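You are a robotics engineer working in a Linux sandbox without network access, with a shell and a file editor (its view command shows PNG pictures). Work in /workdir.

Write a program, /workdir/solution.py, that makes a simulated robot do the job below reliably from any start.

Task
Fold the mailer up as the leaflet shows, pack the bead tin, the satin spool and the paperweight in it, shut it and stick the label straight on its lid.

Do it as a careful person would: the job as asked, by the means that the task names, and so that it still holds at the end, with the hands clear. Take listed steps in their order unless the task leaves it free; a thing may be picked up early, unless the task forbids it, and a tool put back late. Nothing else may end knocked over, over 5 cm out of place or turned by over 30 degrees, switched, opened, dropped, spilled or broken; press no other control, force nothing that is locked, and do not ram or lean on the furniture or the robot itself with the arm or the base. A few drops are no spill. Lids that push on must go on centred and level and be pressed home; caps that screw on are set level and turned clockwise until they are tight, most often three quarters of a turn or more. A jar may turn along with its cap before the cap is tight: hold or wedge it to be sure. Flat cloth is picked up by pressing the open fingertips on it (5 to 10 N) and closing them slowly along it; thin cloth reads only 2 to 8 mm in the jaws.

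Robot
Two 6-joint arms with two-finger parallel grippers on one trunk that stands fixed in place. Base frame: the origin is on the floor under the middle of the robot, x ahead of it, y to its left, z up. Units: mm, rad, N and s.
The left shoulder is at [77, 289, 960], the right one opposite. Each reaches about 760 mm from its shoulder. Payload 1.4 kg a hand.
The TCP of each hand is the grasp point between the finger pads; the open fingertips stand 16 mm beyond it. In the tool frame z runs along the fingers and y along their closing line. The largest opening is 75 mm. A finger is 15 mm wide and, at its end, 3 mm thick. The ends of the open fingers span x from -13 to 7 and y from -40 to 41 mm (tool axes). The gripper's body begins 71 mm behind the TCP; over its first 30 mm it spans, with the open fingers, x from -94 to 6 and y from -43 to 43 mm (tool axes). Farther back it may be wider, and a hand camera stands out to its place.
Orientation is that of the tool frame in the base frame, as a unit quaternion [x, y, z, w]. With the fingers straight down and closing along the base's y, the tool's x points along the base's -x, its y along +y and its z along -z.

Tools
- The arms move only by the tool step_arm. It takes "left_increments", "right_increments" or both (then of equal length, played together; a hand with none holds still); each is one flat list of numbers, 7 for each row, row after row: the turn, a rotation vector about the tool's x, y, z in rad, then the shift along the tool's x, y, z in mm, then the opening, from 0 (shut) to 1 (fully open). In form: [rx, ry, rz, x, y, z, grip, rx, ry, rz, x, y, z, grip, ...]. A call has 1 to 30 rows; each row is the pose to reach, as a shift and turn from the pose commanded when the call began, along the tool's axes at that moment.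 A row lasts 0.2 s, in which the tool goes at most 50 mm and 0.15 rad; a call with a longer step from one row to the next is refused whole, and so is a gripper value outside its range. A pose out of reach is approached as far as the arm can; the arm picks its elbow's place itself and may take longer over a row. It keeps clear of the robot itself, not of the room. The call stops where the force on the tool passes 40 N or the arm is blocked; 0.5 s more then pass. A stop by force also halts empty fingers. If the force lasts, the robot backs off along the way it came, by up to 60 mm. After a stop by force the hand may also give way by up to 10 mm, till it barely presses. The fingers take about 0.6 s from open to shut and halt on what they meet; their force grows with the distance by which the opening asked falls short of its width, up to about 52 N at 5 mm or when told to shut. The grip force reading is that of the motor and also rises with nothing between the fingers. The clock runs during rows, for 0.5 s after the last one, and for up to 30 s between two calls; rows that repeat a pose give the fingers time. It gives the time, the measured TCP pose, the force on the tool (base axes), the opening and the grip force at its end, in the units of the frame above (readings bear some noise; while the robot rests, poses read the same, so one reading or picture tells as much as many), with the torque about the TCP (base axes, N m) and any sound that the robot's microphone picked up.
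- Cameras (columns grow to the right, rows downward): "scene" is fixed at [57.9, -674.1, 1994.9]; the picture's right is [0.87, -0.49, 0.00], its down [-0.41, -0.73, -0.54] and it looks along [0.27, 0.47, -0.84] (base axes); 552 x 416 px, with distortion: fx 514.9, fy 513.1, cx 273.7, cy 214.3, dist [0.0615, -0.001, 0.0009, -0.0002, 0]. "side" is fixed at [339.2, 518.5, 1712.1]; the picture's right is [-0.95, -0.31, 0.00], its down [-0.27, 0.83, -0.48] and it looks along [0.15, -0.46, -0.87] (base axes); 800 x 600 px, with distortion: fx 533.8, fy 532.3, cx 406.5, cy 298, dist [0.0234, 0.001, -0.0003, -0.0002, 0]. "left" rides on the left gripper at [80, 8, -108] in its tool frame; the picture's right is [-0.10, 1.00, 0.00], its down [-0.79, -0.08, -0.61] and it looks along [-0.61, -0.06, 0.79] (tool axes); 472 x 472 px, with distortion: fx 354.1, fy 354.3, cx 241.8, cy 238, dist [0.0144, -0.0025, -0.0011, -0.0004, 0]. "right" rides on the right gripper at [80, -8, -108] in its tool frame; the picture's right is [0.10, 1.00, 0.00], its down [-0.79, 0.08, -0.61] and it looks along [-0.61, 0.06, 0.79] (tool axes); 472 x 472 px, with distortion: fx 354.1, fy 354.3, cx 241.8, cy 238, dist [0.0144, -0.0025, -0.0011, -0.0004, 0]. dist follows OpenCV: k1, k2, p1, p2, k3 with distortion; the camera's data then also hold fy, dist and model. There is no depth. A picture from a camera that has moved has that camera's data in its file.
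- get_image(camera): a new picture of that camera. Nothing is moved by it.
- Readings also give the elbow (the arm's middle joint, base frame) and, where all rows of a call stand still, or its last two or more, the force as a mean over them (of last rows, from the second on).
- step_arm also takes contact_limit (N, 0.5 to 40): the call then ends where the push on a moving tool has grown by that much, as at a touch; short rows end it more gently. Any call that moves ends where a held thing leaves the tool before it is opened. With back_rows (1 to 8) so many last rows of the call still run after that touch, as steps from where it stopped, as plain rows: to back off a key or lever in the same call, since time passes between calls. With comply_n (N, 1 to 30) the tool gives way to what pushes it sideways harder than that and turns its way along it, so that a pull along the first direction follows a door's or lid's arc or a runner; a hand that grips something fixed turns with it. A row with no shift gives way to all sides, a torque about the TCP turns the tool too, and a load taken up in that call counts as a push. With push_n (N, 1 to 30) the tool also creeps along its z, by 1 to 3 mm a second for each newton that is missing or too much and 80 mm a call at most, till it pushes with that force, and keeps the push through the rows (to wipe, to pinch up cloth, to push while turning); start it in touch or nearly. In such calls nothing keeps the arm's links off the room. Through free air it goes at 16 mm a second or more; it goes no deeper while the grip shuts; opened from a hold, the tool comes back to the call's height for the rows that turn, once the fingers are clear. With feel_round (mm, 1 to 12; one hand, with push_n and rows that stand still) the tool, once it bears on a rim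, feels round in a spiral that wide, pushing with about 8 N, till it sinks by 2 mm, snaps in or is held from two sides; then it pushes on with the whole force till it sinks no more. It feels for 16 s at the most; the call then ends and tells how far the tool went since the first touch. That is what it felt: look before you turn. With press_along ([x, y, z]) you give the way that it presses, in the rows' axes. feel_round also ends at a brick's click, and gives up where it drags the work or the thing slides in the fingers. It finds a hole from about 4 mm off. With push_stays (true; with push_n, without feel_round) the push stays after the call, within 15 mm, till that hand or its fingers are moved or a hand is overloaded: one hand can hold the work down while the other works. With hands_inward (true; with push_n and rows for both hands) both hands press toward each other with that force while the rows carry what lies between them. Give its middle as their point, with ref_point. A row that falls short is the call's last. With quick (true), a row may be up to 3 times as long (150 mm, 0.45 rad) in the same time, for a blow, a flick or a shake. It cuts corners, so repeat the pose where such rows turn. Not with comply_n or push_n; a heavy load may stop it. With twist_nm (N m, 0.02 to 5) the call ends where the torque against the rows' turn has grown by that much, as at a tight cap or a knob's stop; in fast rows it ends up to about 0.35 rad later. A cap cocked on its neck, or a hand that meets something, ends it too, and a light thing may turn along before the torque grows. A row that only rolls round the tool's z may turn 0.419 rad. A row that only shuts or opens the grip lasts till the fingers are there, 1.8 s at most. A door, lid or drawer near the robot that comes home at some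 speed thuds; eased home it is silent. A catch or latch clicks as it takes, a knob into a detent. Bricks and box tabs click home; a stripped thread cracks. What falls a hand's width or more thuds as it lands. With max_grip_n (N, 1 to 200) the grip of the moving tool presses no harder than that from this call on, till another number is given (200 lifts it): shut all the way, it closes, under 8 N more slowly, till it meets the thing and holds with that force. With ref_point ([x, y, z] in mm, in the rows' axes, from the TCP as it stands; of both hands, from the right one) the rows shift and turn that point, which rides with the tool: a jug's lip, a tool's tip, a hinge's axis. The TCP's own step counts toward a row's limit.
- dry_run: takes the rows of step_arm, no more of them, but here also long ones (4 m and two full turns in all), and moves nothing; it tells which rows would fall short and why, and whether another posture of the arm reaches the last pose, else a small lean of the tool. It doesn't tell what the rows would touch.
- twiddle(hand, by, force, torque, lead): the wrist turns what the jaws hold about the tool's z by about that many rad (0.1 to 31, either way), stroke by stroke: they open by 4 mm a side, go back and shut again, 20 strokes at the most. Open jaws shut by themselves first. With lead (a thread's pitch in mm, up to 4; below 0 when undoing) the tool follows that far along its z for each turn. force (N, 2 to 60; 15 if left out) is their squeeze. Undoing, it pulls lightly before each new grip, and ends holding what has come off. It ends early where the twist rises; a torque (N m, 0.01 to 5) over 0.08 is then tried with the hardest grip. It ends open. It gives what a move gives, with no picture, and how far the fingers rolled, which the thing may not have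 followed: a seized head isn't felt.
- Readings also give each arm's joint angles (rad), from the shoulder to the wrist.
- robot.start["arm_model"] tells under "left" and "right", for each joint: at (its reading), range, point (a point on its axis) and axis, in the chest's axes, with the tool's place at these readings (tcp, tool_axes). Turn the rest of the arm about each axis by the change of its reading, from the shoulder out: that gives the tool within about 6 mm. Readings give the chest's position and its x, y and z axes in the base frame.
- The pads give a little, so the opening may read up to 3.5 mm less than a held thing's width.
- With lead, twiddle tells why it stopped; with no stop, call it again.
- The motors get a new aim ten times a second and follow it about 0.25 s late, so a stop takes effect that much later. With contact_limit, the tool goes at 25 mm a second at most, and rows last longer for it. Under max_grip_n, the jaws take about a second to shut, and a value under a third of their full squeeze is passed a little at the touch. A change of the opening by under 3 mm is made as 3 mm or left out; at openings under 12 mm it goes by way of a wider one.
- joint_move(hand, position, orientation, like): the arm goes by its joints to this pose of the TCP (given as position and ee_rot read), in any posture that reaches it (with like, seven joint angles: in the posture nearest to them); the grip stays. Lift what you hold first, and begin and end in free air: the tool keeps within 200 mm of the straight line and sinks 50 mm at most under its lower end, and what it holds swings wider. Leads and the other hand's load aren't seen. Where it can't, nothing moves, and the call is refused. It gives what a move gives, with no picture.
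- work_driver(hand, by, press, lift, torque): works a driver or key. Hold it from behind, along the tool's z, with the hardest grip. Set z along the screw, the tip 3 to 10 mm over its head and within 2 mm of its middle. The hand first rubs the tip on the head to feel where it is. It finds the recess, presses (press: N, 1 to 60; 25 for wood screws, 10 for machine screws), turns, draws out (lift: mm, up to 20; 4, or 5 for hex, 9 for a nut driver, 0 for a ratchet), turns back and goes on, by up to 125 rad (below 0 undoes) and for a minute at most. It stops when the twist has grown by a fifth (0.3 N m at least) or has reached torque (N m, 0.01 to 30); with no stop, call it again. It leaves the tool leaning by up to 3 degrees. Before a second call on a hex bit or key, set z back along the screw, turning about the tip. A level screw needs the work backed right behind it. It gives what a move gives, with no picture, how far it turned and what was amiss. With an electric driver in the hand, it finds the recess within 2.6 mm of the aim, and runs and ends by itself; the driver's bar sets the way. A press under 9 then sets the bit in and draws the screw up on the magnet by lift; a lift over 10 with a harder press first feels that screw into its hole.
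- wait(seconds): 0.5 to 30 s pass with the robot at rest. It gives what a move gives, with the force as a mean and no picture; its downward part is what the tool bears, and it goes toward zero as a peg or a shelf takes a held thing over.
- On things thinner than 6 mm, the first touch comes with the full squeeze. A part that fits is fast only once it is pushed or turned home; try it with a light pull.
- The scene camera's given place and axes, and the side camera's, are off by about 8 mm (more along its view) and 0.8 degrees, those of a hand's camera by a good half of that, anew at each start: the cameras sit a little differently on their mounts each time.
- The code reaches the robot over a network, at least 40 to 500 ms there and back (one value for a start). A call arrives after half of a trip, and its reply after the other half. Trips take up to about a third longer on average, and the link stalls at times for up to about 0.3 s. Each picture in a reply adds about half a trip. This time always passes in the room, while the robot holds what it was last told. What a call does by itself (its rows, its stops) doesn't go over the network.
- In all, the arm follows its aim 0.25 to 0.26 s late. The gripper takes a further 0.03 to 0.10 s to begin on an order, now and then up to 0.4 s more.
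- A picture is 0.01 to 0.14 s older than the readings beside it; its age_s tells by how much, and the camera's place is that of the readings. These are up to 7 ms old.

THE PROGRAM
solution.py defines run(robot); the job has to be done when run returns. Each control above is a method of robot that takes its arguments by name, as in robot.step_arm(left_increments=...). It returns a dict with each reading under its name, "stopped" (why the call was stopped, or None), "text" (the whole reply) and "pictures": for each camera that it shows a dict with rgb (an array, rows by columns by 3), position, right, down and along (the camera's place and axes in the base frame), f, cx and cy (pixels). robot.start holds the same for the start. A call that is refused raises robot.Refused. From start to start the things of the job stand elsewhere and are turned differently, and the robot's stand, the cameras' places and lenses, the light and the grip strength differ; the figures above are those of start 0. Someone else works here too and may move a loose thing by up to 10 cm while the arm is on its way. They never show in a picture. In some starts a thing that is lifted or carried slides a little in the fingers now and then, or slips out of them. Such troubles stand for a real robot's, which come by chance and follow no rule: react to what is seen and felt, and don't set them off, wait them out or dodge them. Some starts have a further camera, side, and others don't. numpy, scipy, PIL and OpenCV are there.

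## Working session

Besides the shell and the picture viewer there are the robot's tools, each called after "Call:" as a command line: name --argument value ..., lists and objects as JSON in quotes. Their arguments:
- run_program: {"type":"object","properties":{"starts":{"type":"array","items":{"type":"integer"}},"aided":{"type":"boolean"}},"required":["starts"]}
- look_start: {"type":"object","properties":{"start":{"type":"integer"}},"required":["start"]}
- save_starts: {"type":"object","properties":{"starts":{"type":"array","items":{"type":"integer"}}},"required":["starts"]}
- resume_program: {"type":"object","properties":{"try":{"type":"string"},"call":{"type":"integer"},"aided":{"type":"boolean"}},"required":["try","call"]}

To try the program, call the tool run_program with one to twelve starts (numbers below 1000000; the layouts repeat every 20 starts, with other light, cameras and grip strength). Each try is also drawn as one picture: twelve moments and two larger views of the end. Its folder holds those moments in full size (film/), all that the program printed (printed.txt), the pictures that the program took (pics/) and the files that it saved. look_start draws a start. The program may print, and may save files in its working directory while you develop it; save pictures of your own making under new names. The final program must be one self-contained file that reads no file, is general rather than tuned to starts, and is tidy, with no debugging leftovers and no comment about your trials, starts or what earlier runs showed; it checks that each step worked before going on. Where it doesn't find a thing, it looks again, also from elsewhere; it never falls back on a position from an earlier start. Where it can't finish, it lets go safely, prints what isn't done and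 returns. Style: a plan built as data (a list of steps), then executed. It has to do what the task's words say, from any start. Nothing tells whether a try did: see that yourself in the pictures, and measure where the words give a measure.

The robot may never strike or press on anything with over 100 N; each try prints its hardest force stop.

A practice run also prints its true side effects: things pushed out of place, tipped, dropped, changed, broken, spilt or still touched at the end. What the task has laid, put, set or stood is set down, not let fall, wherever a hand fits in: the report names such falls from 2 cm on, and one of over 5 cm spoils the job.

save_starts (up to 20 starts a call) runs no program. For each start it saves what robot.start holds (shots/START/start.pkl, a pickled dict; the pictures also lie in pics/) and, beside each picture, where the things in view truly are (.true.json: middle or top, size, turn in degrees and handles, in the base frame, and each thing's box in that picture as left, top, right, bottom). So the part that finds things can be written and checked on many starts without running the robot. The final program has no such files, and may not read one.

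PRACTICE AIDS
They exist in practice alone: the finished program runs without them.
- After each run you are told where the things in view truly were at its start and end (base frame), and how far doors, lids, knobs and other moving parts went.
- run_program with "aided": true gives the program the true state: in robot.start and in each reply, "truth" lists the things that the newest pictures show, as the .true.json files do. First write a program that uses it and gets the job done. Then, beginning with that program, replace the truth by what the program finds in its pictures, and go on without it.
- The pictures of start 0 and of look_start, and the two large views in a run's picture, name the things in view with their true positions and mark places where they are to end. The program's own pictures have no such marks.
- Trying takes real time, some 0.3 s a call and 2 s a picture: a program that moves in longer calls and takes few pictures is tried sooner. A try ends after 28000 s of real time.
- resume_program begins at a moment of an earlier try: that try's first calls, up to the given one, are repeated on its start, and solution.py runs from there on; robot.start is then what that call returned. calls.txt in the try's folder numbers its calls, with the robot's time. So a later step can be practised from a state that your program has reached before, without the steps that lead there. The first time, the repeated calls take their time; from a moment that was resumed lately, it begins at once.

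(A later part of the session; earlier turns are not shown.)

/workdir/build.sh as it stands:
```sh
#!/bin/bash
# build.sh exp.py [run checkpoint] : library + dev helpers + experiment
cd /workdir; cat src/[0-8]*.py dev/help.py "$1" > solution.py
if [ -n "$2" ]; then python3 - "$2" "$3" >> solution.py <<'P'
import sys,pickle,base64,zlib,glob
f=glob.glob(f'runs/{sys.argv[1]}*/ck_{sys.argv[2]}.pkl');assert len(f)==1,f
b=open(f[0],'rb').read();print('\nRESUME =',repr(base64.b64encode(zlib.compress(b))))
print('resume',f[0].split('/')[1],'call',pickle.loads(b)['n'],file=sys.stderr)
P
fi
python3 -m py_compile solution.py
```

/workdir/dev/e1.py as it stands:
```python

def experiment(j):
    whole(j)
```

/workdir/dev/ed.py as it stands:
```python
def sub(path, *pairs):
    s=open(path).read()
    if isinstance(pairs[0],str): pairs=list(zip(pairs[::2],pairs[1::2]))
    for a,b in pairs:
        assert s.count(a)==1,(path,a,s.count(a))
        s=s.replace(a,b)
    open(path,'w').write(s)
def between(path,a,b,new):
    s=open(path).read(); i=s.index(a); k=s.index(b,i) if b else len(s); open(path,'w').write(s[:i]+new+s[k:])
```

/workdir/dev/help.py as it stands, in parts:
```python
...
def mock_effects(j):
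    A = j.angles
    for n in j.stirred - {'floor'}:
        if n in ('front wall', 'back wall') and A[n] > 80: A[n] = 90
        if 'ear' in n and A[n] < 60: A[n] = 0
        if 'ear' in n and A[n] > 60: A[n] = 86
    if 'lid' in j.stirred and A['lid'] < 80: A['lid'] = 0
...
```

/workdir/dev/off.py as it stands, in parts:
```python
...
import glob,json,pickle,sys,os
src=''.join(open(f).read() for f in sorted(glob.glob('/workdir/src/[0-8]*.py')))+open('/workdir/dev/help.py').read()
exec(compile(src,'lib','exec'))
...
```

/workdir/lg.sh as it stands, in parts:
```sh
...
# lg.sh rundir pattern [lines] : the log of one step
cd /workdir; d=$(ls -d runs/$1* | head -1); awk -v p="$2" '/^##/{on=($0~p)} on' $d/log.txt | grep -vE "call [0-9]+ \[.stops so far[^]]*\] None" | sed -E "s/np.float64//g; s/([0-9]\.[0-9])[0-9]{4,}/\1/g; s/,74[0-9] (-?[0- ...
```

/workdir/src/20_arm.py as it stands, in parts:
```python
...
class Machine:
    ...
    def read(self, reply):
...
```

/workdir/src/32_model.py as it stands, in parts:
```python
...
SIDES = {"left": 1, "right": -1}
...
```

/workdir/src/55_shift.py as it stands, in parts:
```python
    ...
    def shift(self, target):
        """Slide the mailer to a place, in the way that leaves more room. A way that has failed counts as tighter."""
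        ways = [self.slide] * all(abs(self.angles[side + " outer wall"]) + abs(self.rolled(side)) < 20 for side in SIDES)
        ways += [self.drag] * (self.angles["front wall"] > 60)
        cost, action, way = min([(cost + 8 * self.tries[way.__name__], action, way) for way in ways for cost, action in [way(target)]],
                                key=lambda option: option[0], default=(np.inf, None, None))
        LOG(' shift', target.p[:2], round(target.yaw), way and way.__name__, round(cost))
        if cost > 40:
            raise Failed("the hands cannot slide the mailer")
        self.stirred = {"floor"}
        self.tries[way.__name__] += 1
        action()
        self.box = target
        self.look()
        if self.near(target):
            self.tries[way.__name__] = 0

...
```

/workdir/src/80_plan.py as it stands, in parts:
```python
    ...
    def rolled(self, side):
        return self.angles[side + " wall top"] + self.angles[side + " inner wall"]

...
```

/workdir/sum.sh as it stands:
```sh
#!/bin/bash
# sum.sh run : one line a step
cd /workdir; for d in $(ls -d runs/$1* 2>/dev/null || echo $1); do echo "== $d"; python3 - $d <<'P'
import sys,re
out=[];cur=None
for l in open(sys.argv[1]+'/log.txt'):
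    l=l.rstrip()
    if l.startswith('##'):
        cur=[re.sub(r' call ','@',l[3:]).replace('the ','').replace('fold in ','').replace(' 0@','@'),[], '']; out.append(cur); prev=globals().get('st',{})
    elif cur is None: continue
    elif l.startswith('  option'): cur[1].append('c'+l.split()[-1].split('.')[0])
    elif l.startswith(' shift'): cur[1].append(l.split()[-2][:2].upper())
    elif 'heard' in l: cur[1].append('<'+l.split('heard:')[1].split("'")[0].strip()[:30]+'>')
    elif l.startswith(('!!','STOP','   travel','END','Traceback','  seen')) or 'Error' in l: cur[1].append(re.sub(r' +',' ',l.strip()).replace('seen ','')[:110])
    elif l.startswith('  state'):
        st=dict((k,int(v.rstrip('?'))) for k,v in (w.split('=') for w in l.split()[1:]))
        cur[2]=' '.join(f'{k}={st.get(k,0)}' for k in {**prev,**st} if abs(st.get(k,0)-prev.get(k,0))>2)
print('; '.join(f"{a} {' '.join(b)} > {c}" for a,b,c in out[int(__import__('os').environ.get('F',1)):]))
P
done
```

Call:
run_program --starts '[20,21,23,24,25,26,27,28]' --aided true

```text
start 20: the program ran to its end; ended at 136 s after 83 calls; force stops 0; side effects: none; picture: runs/086_start20/film.png
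truly, at the start (base frame, mm): mailer middle [403.0, 73.0, 741.0], turned -71.0 degrees; bead tin middle [478.0, -280.0, 758.0], turned -98.0 degrees; mailer inside top [407.0, 75.0, 743.0], turned -71.0 degrees; satin spool middle [392.0, -260.0, 758.0], turned -98.0 degrees; paperweight middle [565.0, -287.0, 758.0], turned -92.0 degrees; label middle [434.0, 377.0, 815.0], turned -93.0 degrees; label feeder middle [472.0, 375.0, 777.0], turned -93.0 degrees; mailer left inner wall middle [343.0, 253.0, 741.0], turned to 0.0 degrees (shut 90.0, open 0.0); mailer left wall top middle [354.0, 220.0, 741.0], turned to 0.0 degrees (shut 90.0, open 0.0); mailer left outer wall middle [365.0, 187.0, 741.0], turned to -0.0 degrees (shut 90.0, open 0.0); mailer left front ear middle [289.0, 150.0, 741.0], turned to -0.0 degrees (shut 90.0, open 0.0); order picking board middle [478.0, -275.0, 744.0], turned -98.0 degrees; mailer left back ear middle [448.0, 203.0, 741.0], turned to 0.0 degrees (shut 90.0, open 0.0); mailer left lid wing middle [532.0, 222.0, 741.0], turned to 0.0 degrees (shut 90.0, open 0.0)
truly, at the end (base frame, mm): mailer middle [403.0, 73.0, 741.0], turned -71.0 degrees; bead tin middle [478.0, -280.0, 758.0], turned -98.0 degrees; mailer inside top [407.0, 75.0, 743.0], turned -71.0 degrees; satin spool middle [392.0, -260.0, 758.0], turned -98.0 degrees; paperweight middle [565.0, -287.0, 758.0], turned -92.0 degrees; label middle [434.0, 377.0, 815.0], turned -93.0 degrees; mailer left inner wall middle [343.0, 253.0, 741.0], turned to 0.0 degrees (shut 90.0, open 0.0); mailer left wall top middle [354.0, 220.0, 741.0], turned to 0.0 degrees (shut 90.0, open 0.0); mailer left front ear middle [289.0, 150.0, 741.0], turned to -0.0 degrees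 (shut 90.0, open 0.0); mailer left outer wall middle [365.0, 187.0, 741.0], turned to -0.0 degrees (shut 90.0, open 0.0); mailer right front ear middle [358.0, -56.0, 741.0], turned to -0.0 degrees (shut 90.0, open 0.0); label feeder middle [472.0, 375.0, 777.0], turned -93.0 degrees; mailer left back ear middle [448.0, 203.0, 741.0], turned to 0.0 degrees (shut 90.0, open 0.0); mailer front wall middle [322.0, 46.0, 741.0], turned to 0.0 degrees (shut 90.0, open 0.0); mailer right wall top middle [452.0, -73.0, 741.0], turned to 0.0 degrees (shut 90.0, open 0.0); mailer right outer wall middle [441.0, -40.0, 741.0], turned to -0.0 degrees (shut 90.0, open 0.0)
truly, parts that move: mailer left inner wall turns from 90 (shut) to 0 (open) degrees: 0 at the start, 0 to 0 on the way, 0 at the end; mailer left wall top turns from 90 (shut) to 0 (open) degrees: 0 at the start, 0 to 0 on the way, 0 at the end; mailer left outer wall turns from 90 (shut) to 0 (open) degrees: -0 at the start, -0 to -0 on the way, -0 at the end; mailer left front ear turns from 90 (shut) to 0 (open) degrees: -0 at the start, -0 to -0 on the way, -0 at the end; mailer left back ear turns from 90 (shut) to 0 (open) degrees: 0 at the start, 0 to 0 on the way, 0 at the end; mailer left lid wing turns from 90 (shut) to 0 (open) degrees: 0 at the start, 0 to 0 on the way, 0 at the end; mailer right inner wall turns from 90 (shut) to 0 (open) degrees: 0 at the start, 0 to 0 on the way, 0 at the end; mailer right front ear turns from 90 (shut) to 0 (open) degrees: -0 at the start, -0 to -0 on the way, -0 at the end
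EXC

start 21: the program ran to its end; ended at 179 s after 88 calls; force stops 0; side effects: none; picture: runs/086_start21/film.png
truly, at the start (base frame, mm): mailer middle [327.0, 89.0, 741.0], turned -99.0 degrees; bead tin middle [379.0, -203.0, 758.0], turned -76.0 degrees; mailer inside top [331.0, 89.0, 743.0], turned -99.0 degrees; satin spool middle [291.0, -215.0, 758.0], turned -76.0 degrees; paperweight middle [463.0, -178.0, 758.0], turned -70.0 degrees; label middle [277.0, 418.0, 815.0], turned -96.0 degrees; mailer front wall middle [242.0, 102.0, 741.0], turned to 0.0 degrees (shut 90.0, open 0.0); mailer left outer wall middle [345.0, 208.0, 741.0], turned to -0.0 degrees (shut 90.0, open 0.0); mailer left front ear middle [260.0, 210.0, 741.0], turned to -0.0 degrees (shut 90.0, open 0.0); mailer left wall top middle [350.0, 243.0, 741.0], turned to 0.0 degrees (shut 90.0, open 0.0); mailer back wall middle [411.0, 77.0, 741.0], turned to -0.0 degrees (shut 90.0, open 0.0); mailer left back ear middle [426.0, 184.0, 741.0], turned to 0.0 degrees (shut 90.0, open 0.0); mailer left inner wall middle [355.0, 276.0, 741.0], turned to 0.0 degrees (shut 90.0, open 0.0); mailer right front ear middle [227.0, -6.0, 741.0], turned to -0.0 degrees (shut 90.0, open 0.0); mailer right outer wall middle [309.0, -29.0, 741.0], turned to -0.0 degrees (shut 90.0, open 0.0); mailer right back ear middle [394.0, -31.0, 741.0], turned to 0.0 degrees (shut 90.0, open 0.0)
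truly, at the end (base frame, mm): mailer middle [327.0, 89.0, 741.0], turned -99.0 degrees; bead tin middle [379.0, -203.0, 758.0], turned -76.0 degrees; mailer inside top [331.0, 89.0, 743.0], turned -99.0 degrees; satin spool middle [291.0, -215.0, 758.0], turned -76.0 degrees; paperweight middle [463.0, -178.0, 758.0], turned -70.0 degrees; label middle [277.0, 418.0, 815.0], turned -96.0 degrees; label feeder middle [314.0, 414.0, 777.0], turned -96.0 degrees; mailer left front ear middle [260.0, 210.0, 741.0], turned to -0.0 degrees (shut 90.0, open 0.0); mailer left inner wall middle [355.0, 276.0, 741.0], turned to 0.0 degrees (shut 90.0, open 0.0); mailer left wall top middle [350.0, 243.0, 741.0], turned to 0.0 degrees (shut 90.0, open 0.0); mailer right inner wall middle [298.0, -98.0, 741.0], turned to 0.0 degrees (shut 90.0, open 0.0); mailer left outer wall middle [345.0, 208.0, 741.0], turned to -0.0 degrees (shut 90.0, open 0.0); mailer right wall top middle [304.0, -64.0, 741.0], turned to 0.0 degrees (shut 90.0, open 0.0); mailer right outer wall middle [309.0, -29.0, 741.0], turned to -0.0 degrees (shut 90.0, open 0.0); mailer right front ear middle [227.0, -6.0, 741.0], turned to -0.0 degrees (shut 90.0, open 0.0); order picking board middle [378.0, -198.0, 744.0], turned -76.0 degrees
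truly, parts that move: mailer front wall turns from 90 (shut) to 0 (open) degrees: 0 at the start, 0 to 0 on the way, 0 at the end; mailer left outer wall turns from 90 (shut) to 0 (open) degrees: -0 at the start, -0 to -0 on the way, -0 at the end; mailer left front ear turns from 90 (shut) to 0 (open) degrees: -0 at the start, -0 to -0 on the way, -0 at the end; mailer left wall top turns from 90 (shut) to 0 (open) degrees: 0 at the start, 0 to 0 on the way, 0 at the end; mailer back wall turns from 90 (shut) to 0 (open) degrees: -0 at the start, -0 to -0 on the way, -0 at the end; mailer left back ear turns from 90 (shut) to 0 (open) degrees: 0 at the start, 0 to 0 on the way, 0 at the end; mailer left inner wall turns from 90 (shut) to 0 (open) degrees: 0 at the start, 0 to 0 on the way, 0 at the end; mailer right front ear turns from 90 (shut) to 0 (open) degrees: -0 at the start, -0 to -0 on the way, -0 at the end
EXC

start 23: the program ran to its end; ended at 170 s after 82 calls; force stops 0; side effects: none; picture: runs/086_start23/film.png
truly, at the start (base frame, mm): mailer middle [370.0, 125.0, 741.0], turned -89.0 degrees; bead tin middle [383.0, -231.0, 758.0], turned -75.0 degrees; mailer inside top [374.0, 125.0, 743.0], turned -89.0 degrees; satin spool middle [295.0, -245.0, 758.0], turned -75.0 degrees; paperweight middle [466.0, -203.0, 758.0], turned -69.0 degrees; label middle [397.0, 457.0, 815.0], turned -113.0 degrees; mailer left outer wall middle [368.0, 245.0, 741.0], turned to -0.0 degrees (shut 90.0, open 0.0); mailer left wall top middle [368.0, 280.0, 741.0], turned to 0.0 degrees (shut 90.0, open 0.0); mailer left front ear middle [284.0, 233.0, 741.0], turned to -0.0 degrees (shut 90.0, open 0.0); mailer left back ear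 middle [453.0, 235.0, 741.0], turned to 0.0 degrees (shut 90.0, open 0.0); mailer front wall middle [285.0, 124.0, 741.0], turned to 0.0 degrees (shut 90.0, open 0.0); mailer left inner wall middle [367.0, 314.0, 741.0], turned to 0.0 degrees (shut 90.0, open 0.0); mailer back wall middle [456.0, 127.0, 741.0], turned to -0.0 degrees (shut 90.0, open 0.0); mailer left lid wing middle [538.0, 228.0, 741.0], turned to 0.0 degrees (shut 90.0, open 0.0); order picking board middle [381.0, -226.0, 744.0], turned -75.0 degrees; mailer right inner wall middle [373.0, -64.0, 741.0], turned to 0.0 degrees (shut 90.0, open 0.0)
truly, at the end (base frame, mm): mailer middle [370.0, 125.0, 741.0], turned -89.0 degrees; bead tin middle [383.0, -231.0, 758.0], turned -75.0 degrees; mailer inside top [374.0, 125.0, 743.0], turned -89.0 degrees; satin spool middle [295.0, -245.0, 758.0], turned -75.0 degrees; paperweight middle [466.0, -203.0, 758.0], turned -69.0 degrees; label middle [397.0, 457.0, 815.0], turned -113.0 degrees; mailer left front ear middle [284.0, 233.0, 741.0], turned to -0.0 degrees (shut 90.0, open 0.0); mailer left inner wall middle [367.0, 314.0, 741.0], turned to 0.0 degrees (shut 90.0, open 0.0); mailer left wall top middle [368.0, 280.0, 741.0], turned to 0.0 degrees (shut 90.0, open 0.0); mailer left outer wall middle [368.0, 245.0, 741.0], turned to -0.0 degrees (shut 90.0, open 0.0); label feeder middle [432.0, 442.0, 777.0], turned -113.0 degrees; mailer right front ear middle [288.0, 15.0, 741.0], turned to -0.0 degrees (shut 90.0, open 0.0); mailer front wall middle [285.0, 124.0, 741.0], turned to 0.0 degrees (shut 90.0, open 0.0); mailer right inner wall middle [373.0, -64.0, 741.0], turned to 0.0 degrees (shut 90.0, open 0.0); mailer right wall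 top middle [373.0, -30.0, 741.0], turned to 0.0 degrees (shut 90.0, open 0.0); mailer left back ear middle [453.0, 235.0, 741.0], turned to 0.0 degrees (shut 90.0, open 0.0)
truly, parts that move: mailer left outer wall turns from 90 (shut) to 0 (open) degrees: -0 at the start, -0 to -0 on the way, -0 at the end; mailer left wall top turns from 90 (shut) to 0 (open) degrees: 0 at the start, 0 to 0 on the way, 0 at the end; mailer left front ear turns from 90 (shut) to 0 (open) degrees: -0 at the start, -0 to -0 on the way, -0 at the end; mailer left back ear turns from 90 (shut) to 0 (open) degrees: 0 at the start, 0 to 0 on the way, 0 at the end; mailer front wall turns from 90 (shut) to 0 (open) degrees: 0 at the start, 0 to 0 on the way, 0 at the end; mailer left inner wall turns from 90 (shut) to 0 (open) degrees: 0 at the start, 0 to 0 on the way, 0 at the end; mailer back wall turns from 90 (shut) to 0 (open) degrees: -0 at the start, -0 to -0 on the way, -0 at the end; mailer left lid wing turns from 90 (shut) to 0 (open) degrees: 0 at the start, 0 to 0 on the way, 0 at the end
EXC

start 24: the program ran to its end; ended at 147 s after 90 calls; force stops 0; side effects: none; picture: runs/086_start24/film.png
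truly, at the start (base frame, mm): mailer middle [371.0, 108.0, 742.0], turned -102.0 degrees; bead tin middle [391.0, -178.0, 758.0], turned -76.0 degrees; mailer inside top [375.0, 108.0, 743.0], turned -102.0 degrees; satin spool middle [303.0, -190.0, 758.0], turned -76.0 degrees; paperweight middle [475.0, -152.0, 758.0], turned -70.0 degrees; label middle [368.0, 478.0, 815.0], turned -97.0 degrees; mailer front wall middle [288.0, 126.0, 742.0], turned to -0.0 degrees (shut 90.0, open 0.0); mailer left front ear middle [312.0, 232.0, 742.0], turned to -0.0 degrees (shut 90.0, open 0.0); mailer left outer wall middle [397.0, 226.0, 742.0], turned to -0.0 degrees (shut 90.0, open 0.0); mailer left wall top middle [404.0, 260.0, 742.0], turned to 0.0 degrees (shut 90.0, open 0.0); mailer right front ear middle [267.0, 20.0, 742.0], turned to -0.0 degrees (shut 90.0, open 0.0); mailer left inner wall middle [411.0, 293.0, 742.0], turned to 0.0 degrees (shut 90.0, open 0.0); mailer right outer wall middle [346.0, -9.0, 742.0], turned to 0.0 degrees (shut 90.0, open 0.0); mailer back wall middle [455.0, 91.0, 741.0], turned to 0.1 degrees (shut 90.0, open 0.0); mailer left back ear middle [476.0, 197.0, 742.0], turned to 0.0 degrees (shut 90.0, open 0.0); mailer right wall top middle [339.0, -43.0, 742.0], turned to -0.0 degrees (shut 90.0, open 0.0)
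truly, at the end (base frame, mm): mailer middle [371.0, 108.0, 742.0], turned -102.0 degrees; bead tin middle [391.0, -178.0, 758.0], turned -76.0 degrees; mailer inside top [375.0, 108.0, 743.0], turned -102.0 degrees; satin spool middle [303.0, -190.0, 758.0], turned -76.0 degrees; paperweight middle [475.0, -152.0, 758.0], turned -70.0 degrees; label middle [368.0, 478.0, 815.0], turned -97.0 degrees; mailer left front ear middle [312.0, 232.0, 742.0], turned to -0.0 degrees (shut 90.0, open 0.0); mailer left wall top middle [404.0, 260.0, 742.0], turned to 0.0 degrees (shut 90.0, open 0.0); mailer left inner wall middle [411.0, 293.0, 742.0], turned to 0.0 degrees (shut 90.0, open 0.0); mailer left outer wall middle [397.0, 226.0, 742.0], turned to -0.0 degrees (shut 90.0, open 0.0); mailer right inner wall middle [332.0, -77.0, 742.0], turned to -0.1 degrees (shut 90.0, open 0.0); mailer front wall middle [288.0, 126.0, 742.0], turned to -0.0 degrees (shut 90.0, open 0.0); mailer right wall top middle [339.0, -43.0, 742.0], turned to -0.0 degrees (shut 90.0, open 0.0); mailer right front ear middle [267.0, 20.0, 742.0], turned to -0.0 degrees (shut 90.0, open 0.0); label feeder middle [406.0, 473.0, 777.0], turned -97.0 degrees; mailer right outer wall middle [346.0, -9.0, 742.0], turned to 0.0 degrees (shut 90.0, open 0.0)
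truly, parts that move: mailer front wall turns from 90 (shut) to 0 (open) degrees: -0 at the start, -0 to -0 on the way, -0 at the end; mailer left front ear turns from 90 (shut) to 0 (open) degrees: -0 at the start, -0 to -0 on the way, -0 at the end; mailer left outer wall turns from 90 (shut) to 0 (open) degrees: -0 at the start, -0 to -0 on the way, -0 at the end; mailer left wall top turns from 90 (shut) to 0 (open) degrees: 0 at the start, 0 to 0 on the way, 0 at the end; mailer right front ear turns from 90 (shut) to 0 (open) degrees: -0 at the start, -0 to -0 on the way, -0 at the end; mailer left inner wall turns from 90 (shut) to 0 (open) degrees: 0 at the start, 0 to 0 on the way, 0 at the end; mailer right outer wall turns from 90 (shut) to 0 (open) degrees: 0 at the start, 0 to 0 on the way, 0 at the end; mailer back wall turns from 90 (shut) to 0 (open) degrees: 0.1 at the start, 0.1 to 0.1 on the way, 0.1 at the end
EXC

start 25: the program ran to its end; ended at 172 s after 84 calls; force stops 0; side effects: none; picture: runs/086_start25/film.png
truly, at the start (base frame, mm): mailer middle [456.0, 39.0, 741.0], turned -70.0 degrees; bead tin middle [451.0, -263.0, 758.0], turned -81.0 degrees; mailer inside top [460.0, 40.0, 743.0], turned -70.0 degrees; satin spool middle [362.0, -267.0, 758.0], turned -81.0 degrees; paperweight middle [537.0, -245.0, 758.0], turned -75.0 degrees; label middle [385.0, 387.0, 815.0], turned -107.0 degrees; label feeder middle [421.0, 376.0, 777.0], turned -107.0 degrees; mailer left inner wall middle [391.0, 217.0, 741.0], turned to 0.0 degrees (shut 90.0, open 0.0); mailer left wall top middle [403.0, 184.0, 741.0], turned to 0.0 degrees (shut 90.0, open 0.0); order picking board middle [450.0, -258.0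, 744.0], turned -81.0 degrees; mailer left outer wall middle [415.0, 152.0, 741.0], turned to -0.0 degrees (shut 90.0, open 0.0); mailer left back ear middle [498.0, 170.0, 741.0], turned to 0.0 degrees (shut 90.0, open 0.0); mailer left front ear middle [340.0, 112.0, 741.0], turned to -0.0 degrees (shut 90.0, open 0.0); mailer left lid wing middle [581.0, 191.0, 741.0], turned to 0.0 degrees (shut 90.0, open 0.0)
truly, at the end (base frame, mm): mailer middle [456.0, 39.0, 741.0], turned -70.0 degrees; bead tin middle [451.0, -263.0, 758.0], turned -81.0 degrees; mailer inside top [460.0, 40.0, 743.0], turned -70.0 degrees; satin spool middle [362.0, -267.0, 758.0], turned -81.0 degrees; paperweight middle [537.0, -245.0, 758.0], turned -75.0 degrees; label middle [385.0, 387.0, 815.0], turned -107.0 degrees; mailer left inner wall middle [391.0, 217.0, 741.0], turned to 0.0 degrees (shut 90.0, open 0.0); mailer left front ear middle [340.0, 112.0, 741.0], turned to -0.0 degrees (shut 90.0, open 0.0); label feeder middle [421.0, 376.0, 777.0], turned -107.0 degrees; mailer left wall top middle [403.0, 184.0, 741.0], turned to 0.0 degrees (shut 90.0, open 0.0); mailer left outer wall middle [415.0, 152.0, 741.0], turned to -0.0 degrees (shut 90.0, open 0.0); mailer right front ear middle [414.0, -92.0, 741.0], turned to -0.0 degrees (shut 90.0, open 0.0); order picking board middle [450.0, -258.0, 744.0], turned -81.0 degrees; mailer front wall middle [376.0, 10.0, 741.0], turned to 0.0 degrees (shut 90.0, open 0.0); mailer left back ear middle [498.0, 170.0, 741.0], turned to 0.0 degrees (shut 90.0, open 0.0); mailer right outer wall middle [497.0, -74.0, 741.0], turned to -0.0 degrees (shut 90.0, open 0.0)
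truly, parts that move: mailer left inner wall turns from 90 (shut) to 0 (open) degrees: 0 at the start, 0 to 0 on the way, 0 at the end; mailer left wall top turns from 90 (shut) to 0 (open) degrees: 0 at the start, 0 to 0 on the way, 0 at the end; mailer left outer wall turns from 90 (shut) to 0 (open) degrees: -0 at the start, -0 to -0 on the way, -0 at the end; mailer left back ear turns from 90 (shut) to 0 (open) degrees: 0 at the start, 0 to 0 on the way, 0 at the end; mailer left front ear turns from 90 (shut) to 0 (open) degrees: -0 at the start, -0 to -0 on the way, -0 at the end; mailer left lid wing turns from 90 (shut) to 0 (open) degrees: 0 at the start, 0 to 0 on the way, 0 at the end; mailer right front ear turns from 90 (shut) to 0 (open) degrees: -0 at the start, -0 to -0 on the way, -0 at the end; mailer right inner wall turns from 90 (shut) to 0 (open) degrees: 0 at the start, 0 to 0 on the way, 0 at the end
EXC

start 26: the program ran to its end; ended at 145 s after 87 calls; force stops 0; side effects: none; picture: runs/086_start26/film.png
truly, at the start (base frame, mm): mailer middle [431.0, 43.0, 741.0], turned -72.0 degrees; bead tin middle [420.0, -307.0, 758.0], turned -87.0 degrees; mailer inside top [435.0, 44.0, 743.0], turned -72.0 degrees; satin spool middle [332.0, -303.0, 758.0], turned -87.0 degrees; paperweight middle [508.0, -298.0, 758.0], turned -81.0 degrees; label middle [429.0, 353.0, 815.0], turned -101.0 degrees; order picking board middle [420.0, -302.0, 744.0], turned -87.0 degrees; mailer right front ear middle [384.0, -86.0, 741.0], turned to -0.0 degrees (shut 90.0, open 0.0); label feeder middle [466.0, 346.0, 777.0], turned -101.0 degrees; mailer right inner wall middle [489.0, -138.0, 741.0], turned to 0.0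 degrees (shut 90.0, open 0.0); mailer right wall top middle [478.0, -105.0, 741.0], turned to 0.0 degrees (shut 90.0, open 0.0); mailer right outer wall middle [468.0, -72.0, 741.0], turned to -0.0 degrees (shut 90.0, open 0.0); mailer front wall middle [350.0, 17.0, 741.0], turned to 0.0 degrees (shut 90.0, open 0.0); mailer left inner wall middle [374.0, 223.0, 741.0], turned to 0.0 degrees (shut 90.0, open 0.0); mailer left wall top middle [385.0, 190.0, 741.0], turned to 0.0 degrees (shut 90.0, open 0.0); mailer right back ear middle [544.0, -36.0, 741.0], turned to 0.0 degrees (shut 90.0, open 0.0)
truly, at the end (base frame, mm): mailer middle [431.0, 43.0, 741.0], turned -72.0 degrees; bead tin middle [420.0, -307.0, 758.0], turned -87.0 degrees; mailer inside top [435.0, 44.0, 743.0], turned -72.0 degrees; satin spool middle [332.0, -303.0, 758.0], turned -87.0 degrees; paperweight middle [508.0, -298.0, 758.0], turned -81.0 degrees; label middle [429.0, 353.0, 815.0], turned -101.0 degrees; mailer left inner wall middle [374.0, 223.0, 741.0], turned to 0.0 degrees (shut 90.0, open 0.0); mailer left front ear middle [318.0, 121.0, 741.0], turned to -0.0 degrees (shut 90.0, open 0.0); mailer left wall top middle [385.0, 190.0, 741.0], turned to 0.0 degrees (shut 90.0, open 0.0); mailer right front ear middle [384.0, -86.0, 741.0], turned to -0.0 degrees (shut 90.0, open 0.0); mailer left outer wall middle [395.0, 157.0, 741.0], turned to -0.0 degrees (shut 90.0, open 0.0); label feeder middle [466.0, 346.0, 777.0], turned -101.0 degrees; mailer front wall middle [350.0, 17.0, 741.0], turned to 0.0 degrees (shut 90.0, open 0.0); order picking board middle [420.0, -302.0, 744.0], turned -87.0 degrees; mailer right outer wall middle [468.0, -72.0, 741.0], turned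 to -0.0 degrees (shut 90.0, open 0.0); mailer right wall top middle [478.0, -105.0, 741.0], turned to 0.0 degrees (shut 90.0, open 0.0)
truly, parts that move: mailer right front ear turns from 90 (shut) to 0 (open) degrees: -0 at the start, -0 to -0 on the way, -0 at the end; mailer right inner wall turns from 90 (shut) to 0 (open) degrees: 0 at the start, 0 to 0 on the way, 0 at the end; mailer right wall top turns from 90 (shut) to 0 (open) degrees: 0 at the start, 0 to 0 on the way, 0 at the end; mailer right outer wall turns from 90 (shut) to 0 (open) degrees: -0 at the start, -0 to -0 on the way, -0 at the end; mailer front wall turns from 90 (shut) to 0 (open) degrees: 0 at the start, 0 to 0 on the way, 0 at the end; mailer left inner wall turns from 90 (shut) to 0 (open) degrees: 0 at the start, 0 to 0 on the way, 0 at the end; mailer left wall top turns from 90 (shut) to 0 (open) degrees: 0 at the start, 0 to 0 on the way, 0 at the end; mailer right back ear turns from 90 (shut) to 0 (open) degrees: 0 at the start, 0 to 0 on the way, 0 at the end
EXC

start 27: the program ran to its end; ended at 135 s after 85 calls; force stops 0; side effects: none; picture: runs/086_start27/film.png
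truly, at the start (base frame, mm): mailer middle [324.0, 187.0, 741.0], turned -78.0 degrees; bead tin middle [297.0, -205.0, 758.0], turned -94.0 degrees; mailer inside top [328.0, 188.0, 743.0], turned -78.0 degrees; satin spool middle [209.0, -190.0, 758.0], turned -94.0 degrees; paperweight middle [385.0, -205.0, 758.0], turned -88.0 degrees; label middle [332.0, 489.0, 815.0], turned -88.0 degrees; mailer back wall middle [408.0, 205.0, 741.0], turned to -0.0 degrees (shut 90.0, open 0.0); mailer front wall middle [241.0, 170.0, 741.0], turned to 0.0 degrees (shut 90.0, open 0.0); mailer left outer wall middle [299.0, 305.0, 741.0], turned to -0.0 degrees (shut 90.0, open 0.0); mailer right outer wall middle [349.0, 70.0, 741.0], turned to -0.0 degrees (shut 90.0, open 0.0); mailer left back ear middle [384.0, 311.0, 741.0], turned to 0.0 degrees (shut 90.0, open 0.0); mailer right back ear middle [429.0, 98.0, 741.0], turned to 0.0 degrees (shut 90.0, open 0.0); mailer left front ear middle [219.0, 276.0, 741.0], turned to -0.0 degrees (shut 90.0, open 0.0); mailer right front ear middle [264.0, 64.0, 741.0], turned to -0.0 degrees (shut 90.0, open 0.0); mailer lid middle [490.0, 223.0, 741.0], turned to -0.0 degrees (shut 90.0, open 0.0); mailer left wall top middle [292.0, 339.0, 741.0], turned to 0.0 degrees (shut 90.0, open 0.0)
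truly, at the end (base frame, mm): mailer middle [324.0, 187.0, 741.0], turned -78.0 degrees; bead tin middle [297.0, -205.0, 758.0], turned -94.0 degrees; mailer inside top [328.0, 188.0, 743.0], turned -78.0 degrees; satin spool middle [209.0, -190.0, 758.0], turned -94.0 degrees; paperweight middle [385.0, -205.0, 758.0], turned -88.0 degrees; label middle [332.0, 489.0, 815.0], turned -88.0 degrees; mailer left inner wall middle [285.0, 372.0, 741.0], turned to 0.0 degrees (shut 90.0, open 0.0); mailer left wall top middle [292.0, 339.0, 741.0], turned to 0.0 degrees (shut 90.0, open 0.0); mailer left outer wall middle [299.0, 305.0, 741.0], turned to -0.0 degrees (shut 90.0, open 0.0); mailer left front ear middle [219.0, 276.0, 741.0], turned to -0.0 degrees (shut 90.0, open 0.0); label feeder middle [370.0, 490.0, 777.0], turned -88.0 degrees; mailer left back ear middle [384.0, 311.0, 741.0], turned to 0.0 degrees (shut 90.0, open 0.0); mailer right front ear middle [264.0, 64.0, 741.0], turned to -0.0 degrees (shut 90.0, open 0.0); mailer right inner wall middle [363.0, 2.0, 741.0], turned to 0.0 degrees (shut 90.0, open 0.0); mailer right wall top middle [356.0, 36.0, 741.0], turned to 0.0 degrees (shut 90.0, open 0.0); mailer front wall middle [241.0, 170.0, 741.0], turned to 0.0 degrees (shut 90.0, open 0.0)
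truly, parts that move: mailer back wall turns from 90 (shut) to 0 (open) degrees: -0 at the start, -0 to -0 on the way, -0 at the end; mailer front wall turns from 90 (shut) to 0 (open) degrees: 0 at the start, 0 to 0 on the way, 0 at the end; mailer left outer wall turns from 90 (shut) to 0 (open) degrees: -0 at the start, -0 to -0 on the way, -0 at the end; mailer right outer wall turns from 90 (shut) to 0 (open) degrees: -0 at the start, -0 to -0 on the way, -0 at the end; mailer left back ear turns from 90 (shut) to 0 (open) degrees: 0 at the start, 0 to 0 on the way, 0 at the end; mailer right back ear turns from 90 (shut) to 0 (open) degrees: 0 at the start, 0 to 0 on the way, 0 at the end; mailer left front ear turns from 90 (shut) to 0 (open) degrees: -0 at the start, -0 to -0 on the way, -0 at the end; mailer right front ear turns from 90 (shut) to 0 (open) degrees: -0 at the start, -0 to -0 on the way, -0 at the end
EXC

start 28: the program ran to its end; ended at 140 s after 83 calls; force stops 0; side effects: none; picture: runs/086_start28/film.png
truly, at the start (base frame, mm): mailer middle [362.0, 151.0, 741.0], turned -53.0 degrees; bead tin middle [358.0, -192.0, 758.0], turned -102.0 degrees; mailer inside top [365.0, 154.0, 743.0], turned -53.0 degrees; satin spool middle [274.0, -165.0, 758.0], turned -102.0 degrees; paperweight middle [445.0, -206.0, 758.0], turned -96.0 degrees; label middle [279.0, 497.0, 815.0], turned -116.0 degrees; mailer left outer wall middle [289.0, 247.0, 741.0], turned to -0.0 degrees (shut 90.0, open 0.0); mailer back wall middle [430.0, 203.0, 741.0], turned to -0.0 degrees (shut 90.0, open 0.0); mailer left back ear middle [363.0, 289.0, 741.0], turned to 0.0 degrees (shut 90.0, open 0.0); mailer right front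 ear middle [361.0, 14.0, 741.0], turned to -0.0 degrees (shut 90.0, open 0.0); mailer front wall middle [294.0, 100.0, 741.0], turned to 0.0 degrees (shut 90.0, open 0.0); mailer left wall top middle [268.0, 275.0, 741.0], turned to 0.0 degrees (shut 90.0, open 0.0); mailer left front ear middle [229.0, 187.0, 741.0], turned to -0.0 degrees (shut 90.0, open 0.0); mailer left inner wall middle [247.0, 302.0, 741.0], turned to 0.0 degrees (shut 90.0, open 0.0); order picking board middle [359.0, -187.0, 744.0], turned -102.0 degrees; mailer lid middle [497.0, 254.0, 741.0], turned to -0.0 degrees (shut 90.0, open 0.0)
truly, at the end (base frame, mm): mailer middle [362.0, 151.0, 741.0], turned -53.0 degrees; bead tin middle [358.0, -192.0, 758.0], turned -102.0 degrees; mailer inside top [365.0, 154.0, 743.0], turned -53.0 degrees; satin spool middle [274.0, -165.0, 758.0], turned -102.0 degrees; paperweight middle [445.0, -206.0, 758.0], turned -96.0 degrees; label middle [279.0, 497.0, 815.0], turned -116.0 degrees; mailer left inner wall middle [247.0, 302.0, 741.0], turned to 0.0 degrees (shut 90.0, open 0.0); mailer left wall top middle [268.0, 275.0, 741.0], turned to 0.0 degrees (shut 90.0, open 0.0); mailer left outer wall middle [289.0, 247.0, 741.0], turned to -0.0 degrees (shut 90.0, open 0.0); label feeder middle [313.0, 480.0, 777.0], turned -116.0 degrees; mailer left back ear middle [363.0, 289.0, 741.0], turned to 0.0 degrees (shut 90.0, open 0.0); mailer left front ear middle [229.0, 187.0, 741.0], turned to -0.0 degrees (shut 90.0, open 0.0); mailer left lid wing middle [436.0, 334.0, 741.0], turned to 0.0 degrees (shut 90.0, open 0.0); mailer right front ear middle [361.0, 14.0, 741.0], turned to -0.0 degrees (shut 90.0, open 0.0); mailer back wall middle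 [430.0, 203.0, 741.0], turned to -0.0 degrees (shut 90.0, open 0.0); order picking board middle [359.0, -187.0, 744.0], turned -102.0 degrees
truly, parts that move: mailer left outer wall turns from 90 (shut) to 0 (open) degrees: -0 at the start, -0 to -0 on the way, -0 at the end; mailer back wall turns from 90 (shut) to 0 (open) degrees: -0 at the start, -0 to -0 on the way, -0 at the end; mailer left back ear turns from 90 (shut) to 0 (open) degrees: 0 at the start, 0 to 0 on the way, 0 at the end; mailer right front ear turns from 90 (shut) to 0 (open) degrees: -0 at the start, -0 to -0 on the way, -0 at the end; mailer front wall turns from 90 (shut) to 0 (open) degrees: 0 at the start, 0 to 0 on the way, 0 at the end; mailer left wall top turns from 90 (shut) to 0 (open) degrees: 0 at the start, 0 to 0 on the way, 0 at the end; mailer left front ear turns from 90 (shut) to 0 (open) degrees: -0 at the start, -0 to -0 on the way, -0 at the end; mailer left inner wall turns from 90 (shut) to 0 (open) degrees: 0 at the start, 0 to 0 on the way, 0 at the end
EXC
```

```bash
cd /workdir; tail -14 runs/086_start20/log.txt | cut -c1-200
```

```text
  File "solution.py", line 2273, in whole
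    try: j.work([PLAN[j.stage]])
         ~~~~~~^^^^^^^^^^^^^^^^^
  File "solution.py", line 1983, in work
    self.attempt(step)
    ~~~~~~~~~~~~^^^^^^
  File "solution.py", line 1968, in attempt
    self.shift(place)
    ~~~~~~~~~~^^^^^^^
  File "solution.py", line 1332, in shift
    ways += [self.drag] * (self.angles["front wall"] > 60)
            ~~~~~~~~~~~~^~~~~~~~~~~~~~~~~~~~~~~~~~~~~~~~~~
TypeError: can't multiply sequence by non-int of type 'numpy.bool'
```

```bash
cd /workdir; cat > /tmp/p.py <<'E'
exec(open('dev/ed.py').read())
sub('src/55_shift.py','''        ways = [self.slide] * all(abs(self.angles[side + " outer wall"]) + abs(self.rolled(side)) < 20 for side in SIDES)
        ways += [self.drag] * (self.angles["front wall"] > 60)
''','''        flaps = max(abs(self.angles[side + " outer wall"]) + abs(self.rolled(side)) for side in SIDES)
        ways = [way for way, possible in ((self.slide, flaps < 20), (self.drag, self.angles["front wall"] > 60)) if possible]
''')
sub('dev/help.py',"    A = j.angles\n","    A = j.angles\n    for n in A: A[n] = np.float64(A[n]) + (.01 if n != 'floor' else 0)\n")
E
python3 /tmp/p.py; grep -B3 -A12 "click" $(grep -l click runs/0[5-8]*/log.txt | tail -4) | sed -E "s/np.float64//g; s/\[ +/[/g; s/  +/ /g; s/M[0-9,-]+ -?[0-9]+ t[0-9]+//; s/^runs.([0-9]+)_start([0-9]+).log.txt./\1 /" | grep -E "nib|seat|click" | cut -c1-170 | head -40
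```

```text
362 seat l at[0. -82. 67.] err[-1. 1.1 -0.2] felt[0.3 -0.1 0. ] op0.0 |  Lfe=86.2 fw=86.0 Rwt=77.7 Riw=101.5 Row=89.6 Rfe=89.5 Rbe=89.5 bw=85.7
 call 363 ['heard: click, click'] None
363 seat6 l at[0.2 -82.4 67.4] err[-0.8 0.7 0.2] felt[0.3 0. -6.4] op0.0 |  fw=88.2 Rwt=81.1 Riw=98.1 bw=88.0
364 seat12 l at[0.4 -81.3 67.5] err[-0.6 1.8 0.3] felt[0.1 0.1 -11.6] op0.0 |  Rwt=88.4 Riw=92.0
365 seat18 l at[0.8 -81.2 68. ] err[-0.2 1.9 0.8] felt[0.1 0.3 -18.4] op0.0 |  Rwt=90.4 Riw=90.0
366 seat18 l at[0.9 -81.3 68. ] err[-0.1 1.8 0.8] felt[0.1 0.3 -18.4] op0.0 |  
369 snap seated |  Lbe=85.7
== ckpt seated call 369 t 1048.6
414 nib 0 0 ff53.2 l at[-9. 83.9 30.2] err[0.7 5.2 0.9] felt[0.4 -0.9 -1.2] op8.5 |  Liw=106.8 Lwt=73.4
415 nib 0 8 ff53.0 l at[-7.4 84. 31.8] err[2.3 5.3 2.5] felt[0.5 -1.2 -9.8] op8.5 |  
 call 416 ['heard: click, click'] None
416 nib 8 8 ff30.4 l at[-17.9 85.1 15.3] err[-8.2 6.4 -14. ] felt[-1. 0.3 -2.1] op8.7 |  Liw=100.2 Lwt=80.2
417 nib 8 0 ff30.3 l at[-19.9 85.5 15.5] err[-2. 0.4 0.1] felt[1.1 -0.2 -1.3] op8.7 |  fw=89.1
418 nib 11 0 ff0.2 l at[-21.4 86.7 12.6] err[-1.5 1.2 -2.9] felt[-0.6 0.4 2.1] op10.8 |  
419 nib 14 0 ff0.1 l at[-21.6 87.1 11.5] err[-0.2 0.4 -1.1] felt[-0.4 0.3 1.4] op13.8 |  Liw=98.6
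428 seat r at[-0.1 82.7 66.4] err[-1.4 2.3 0.1] felt[-0.2 -0.5 0.6] op0.0 |  bw=89.3
429 seat6 r at[-0.2 83.7 66.3] err[-1.4 3.3 0.1] felt[-0.2 -0.6 -5.1] op0.0 |  
430 seat12 r at[0.1 83.6 65.9] err[-1.2 3.3 -0.4] felt[-0.1 -0.5 -11.9] op0.0 |  Liw=92.9 Lwt=87.5
```

```bash
cd /workdir; ./build.sh dev/e1.py; time python3 dev/mock.py 5; ./sum.sh /tmp/mock
```

```text
END 25 tries 1273.8000000000006
mock 5 t 1274 cpu 111 ok
== /tmp/mock
start back wall@3 c6 SL > bw=38; start front wall@38 c5 > fw=52; lift back wall@62 c1 > bw=64; raise back wall@77 c3 > bw=90; raise front wall@94 c4 > fw=90; right back ear@110 c11 DR > Rbe=86; left back ear@138 c14 > Lbe=86; right front ear@156 c6 > Rfe=86; left front ear@174 c6 > Lfe=86; crease right side@193 c14 > Riw=39; roll right side@207 c10 > Riw=86 Row=91 Rwt=86; lock right tabs@240 c1 > ; crease left side@249 c15 DR > Liw=39; roll left side@273 c9 > Liw=86 Low=91 Lwt=86; lock left tabs@306 c2 > ; pack paperweight@315 c14 DR > ; pack satin spool@339 c18 > ; pack bead tin@353 c11 > ; fold tuck flap@367 c17 DR > tuck=69; fold left wing@397 c3 > Llidwg=93; fold right wing@418 c3 > Rlidwg=93; shut lid@439 c6 DR travel right 3 tuck 11 > tuck=90 lid=90; lay label on lid@470 c7 > ; press label on@487 END cpu 126 > 
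real	1m51.628s
user	1m59.348s
sys	0m6.696s
```

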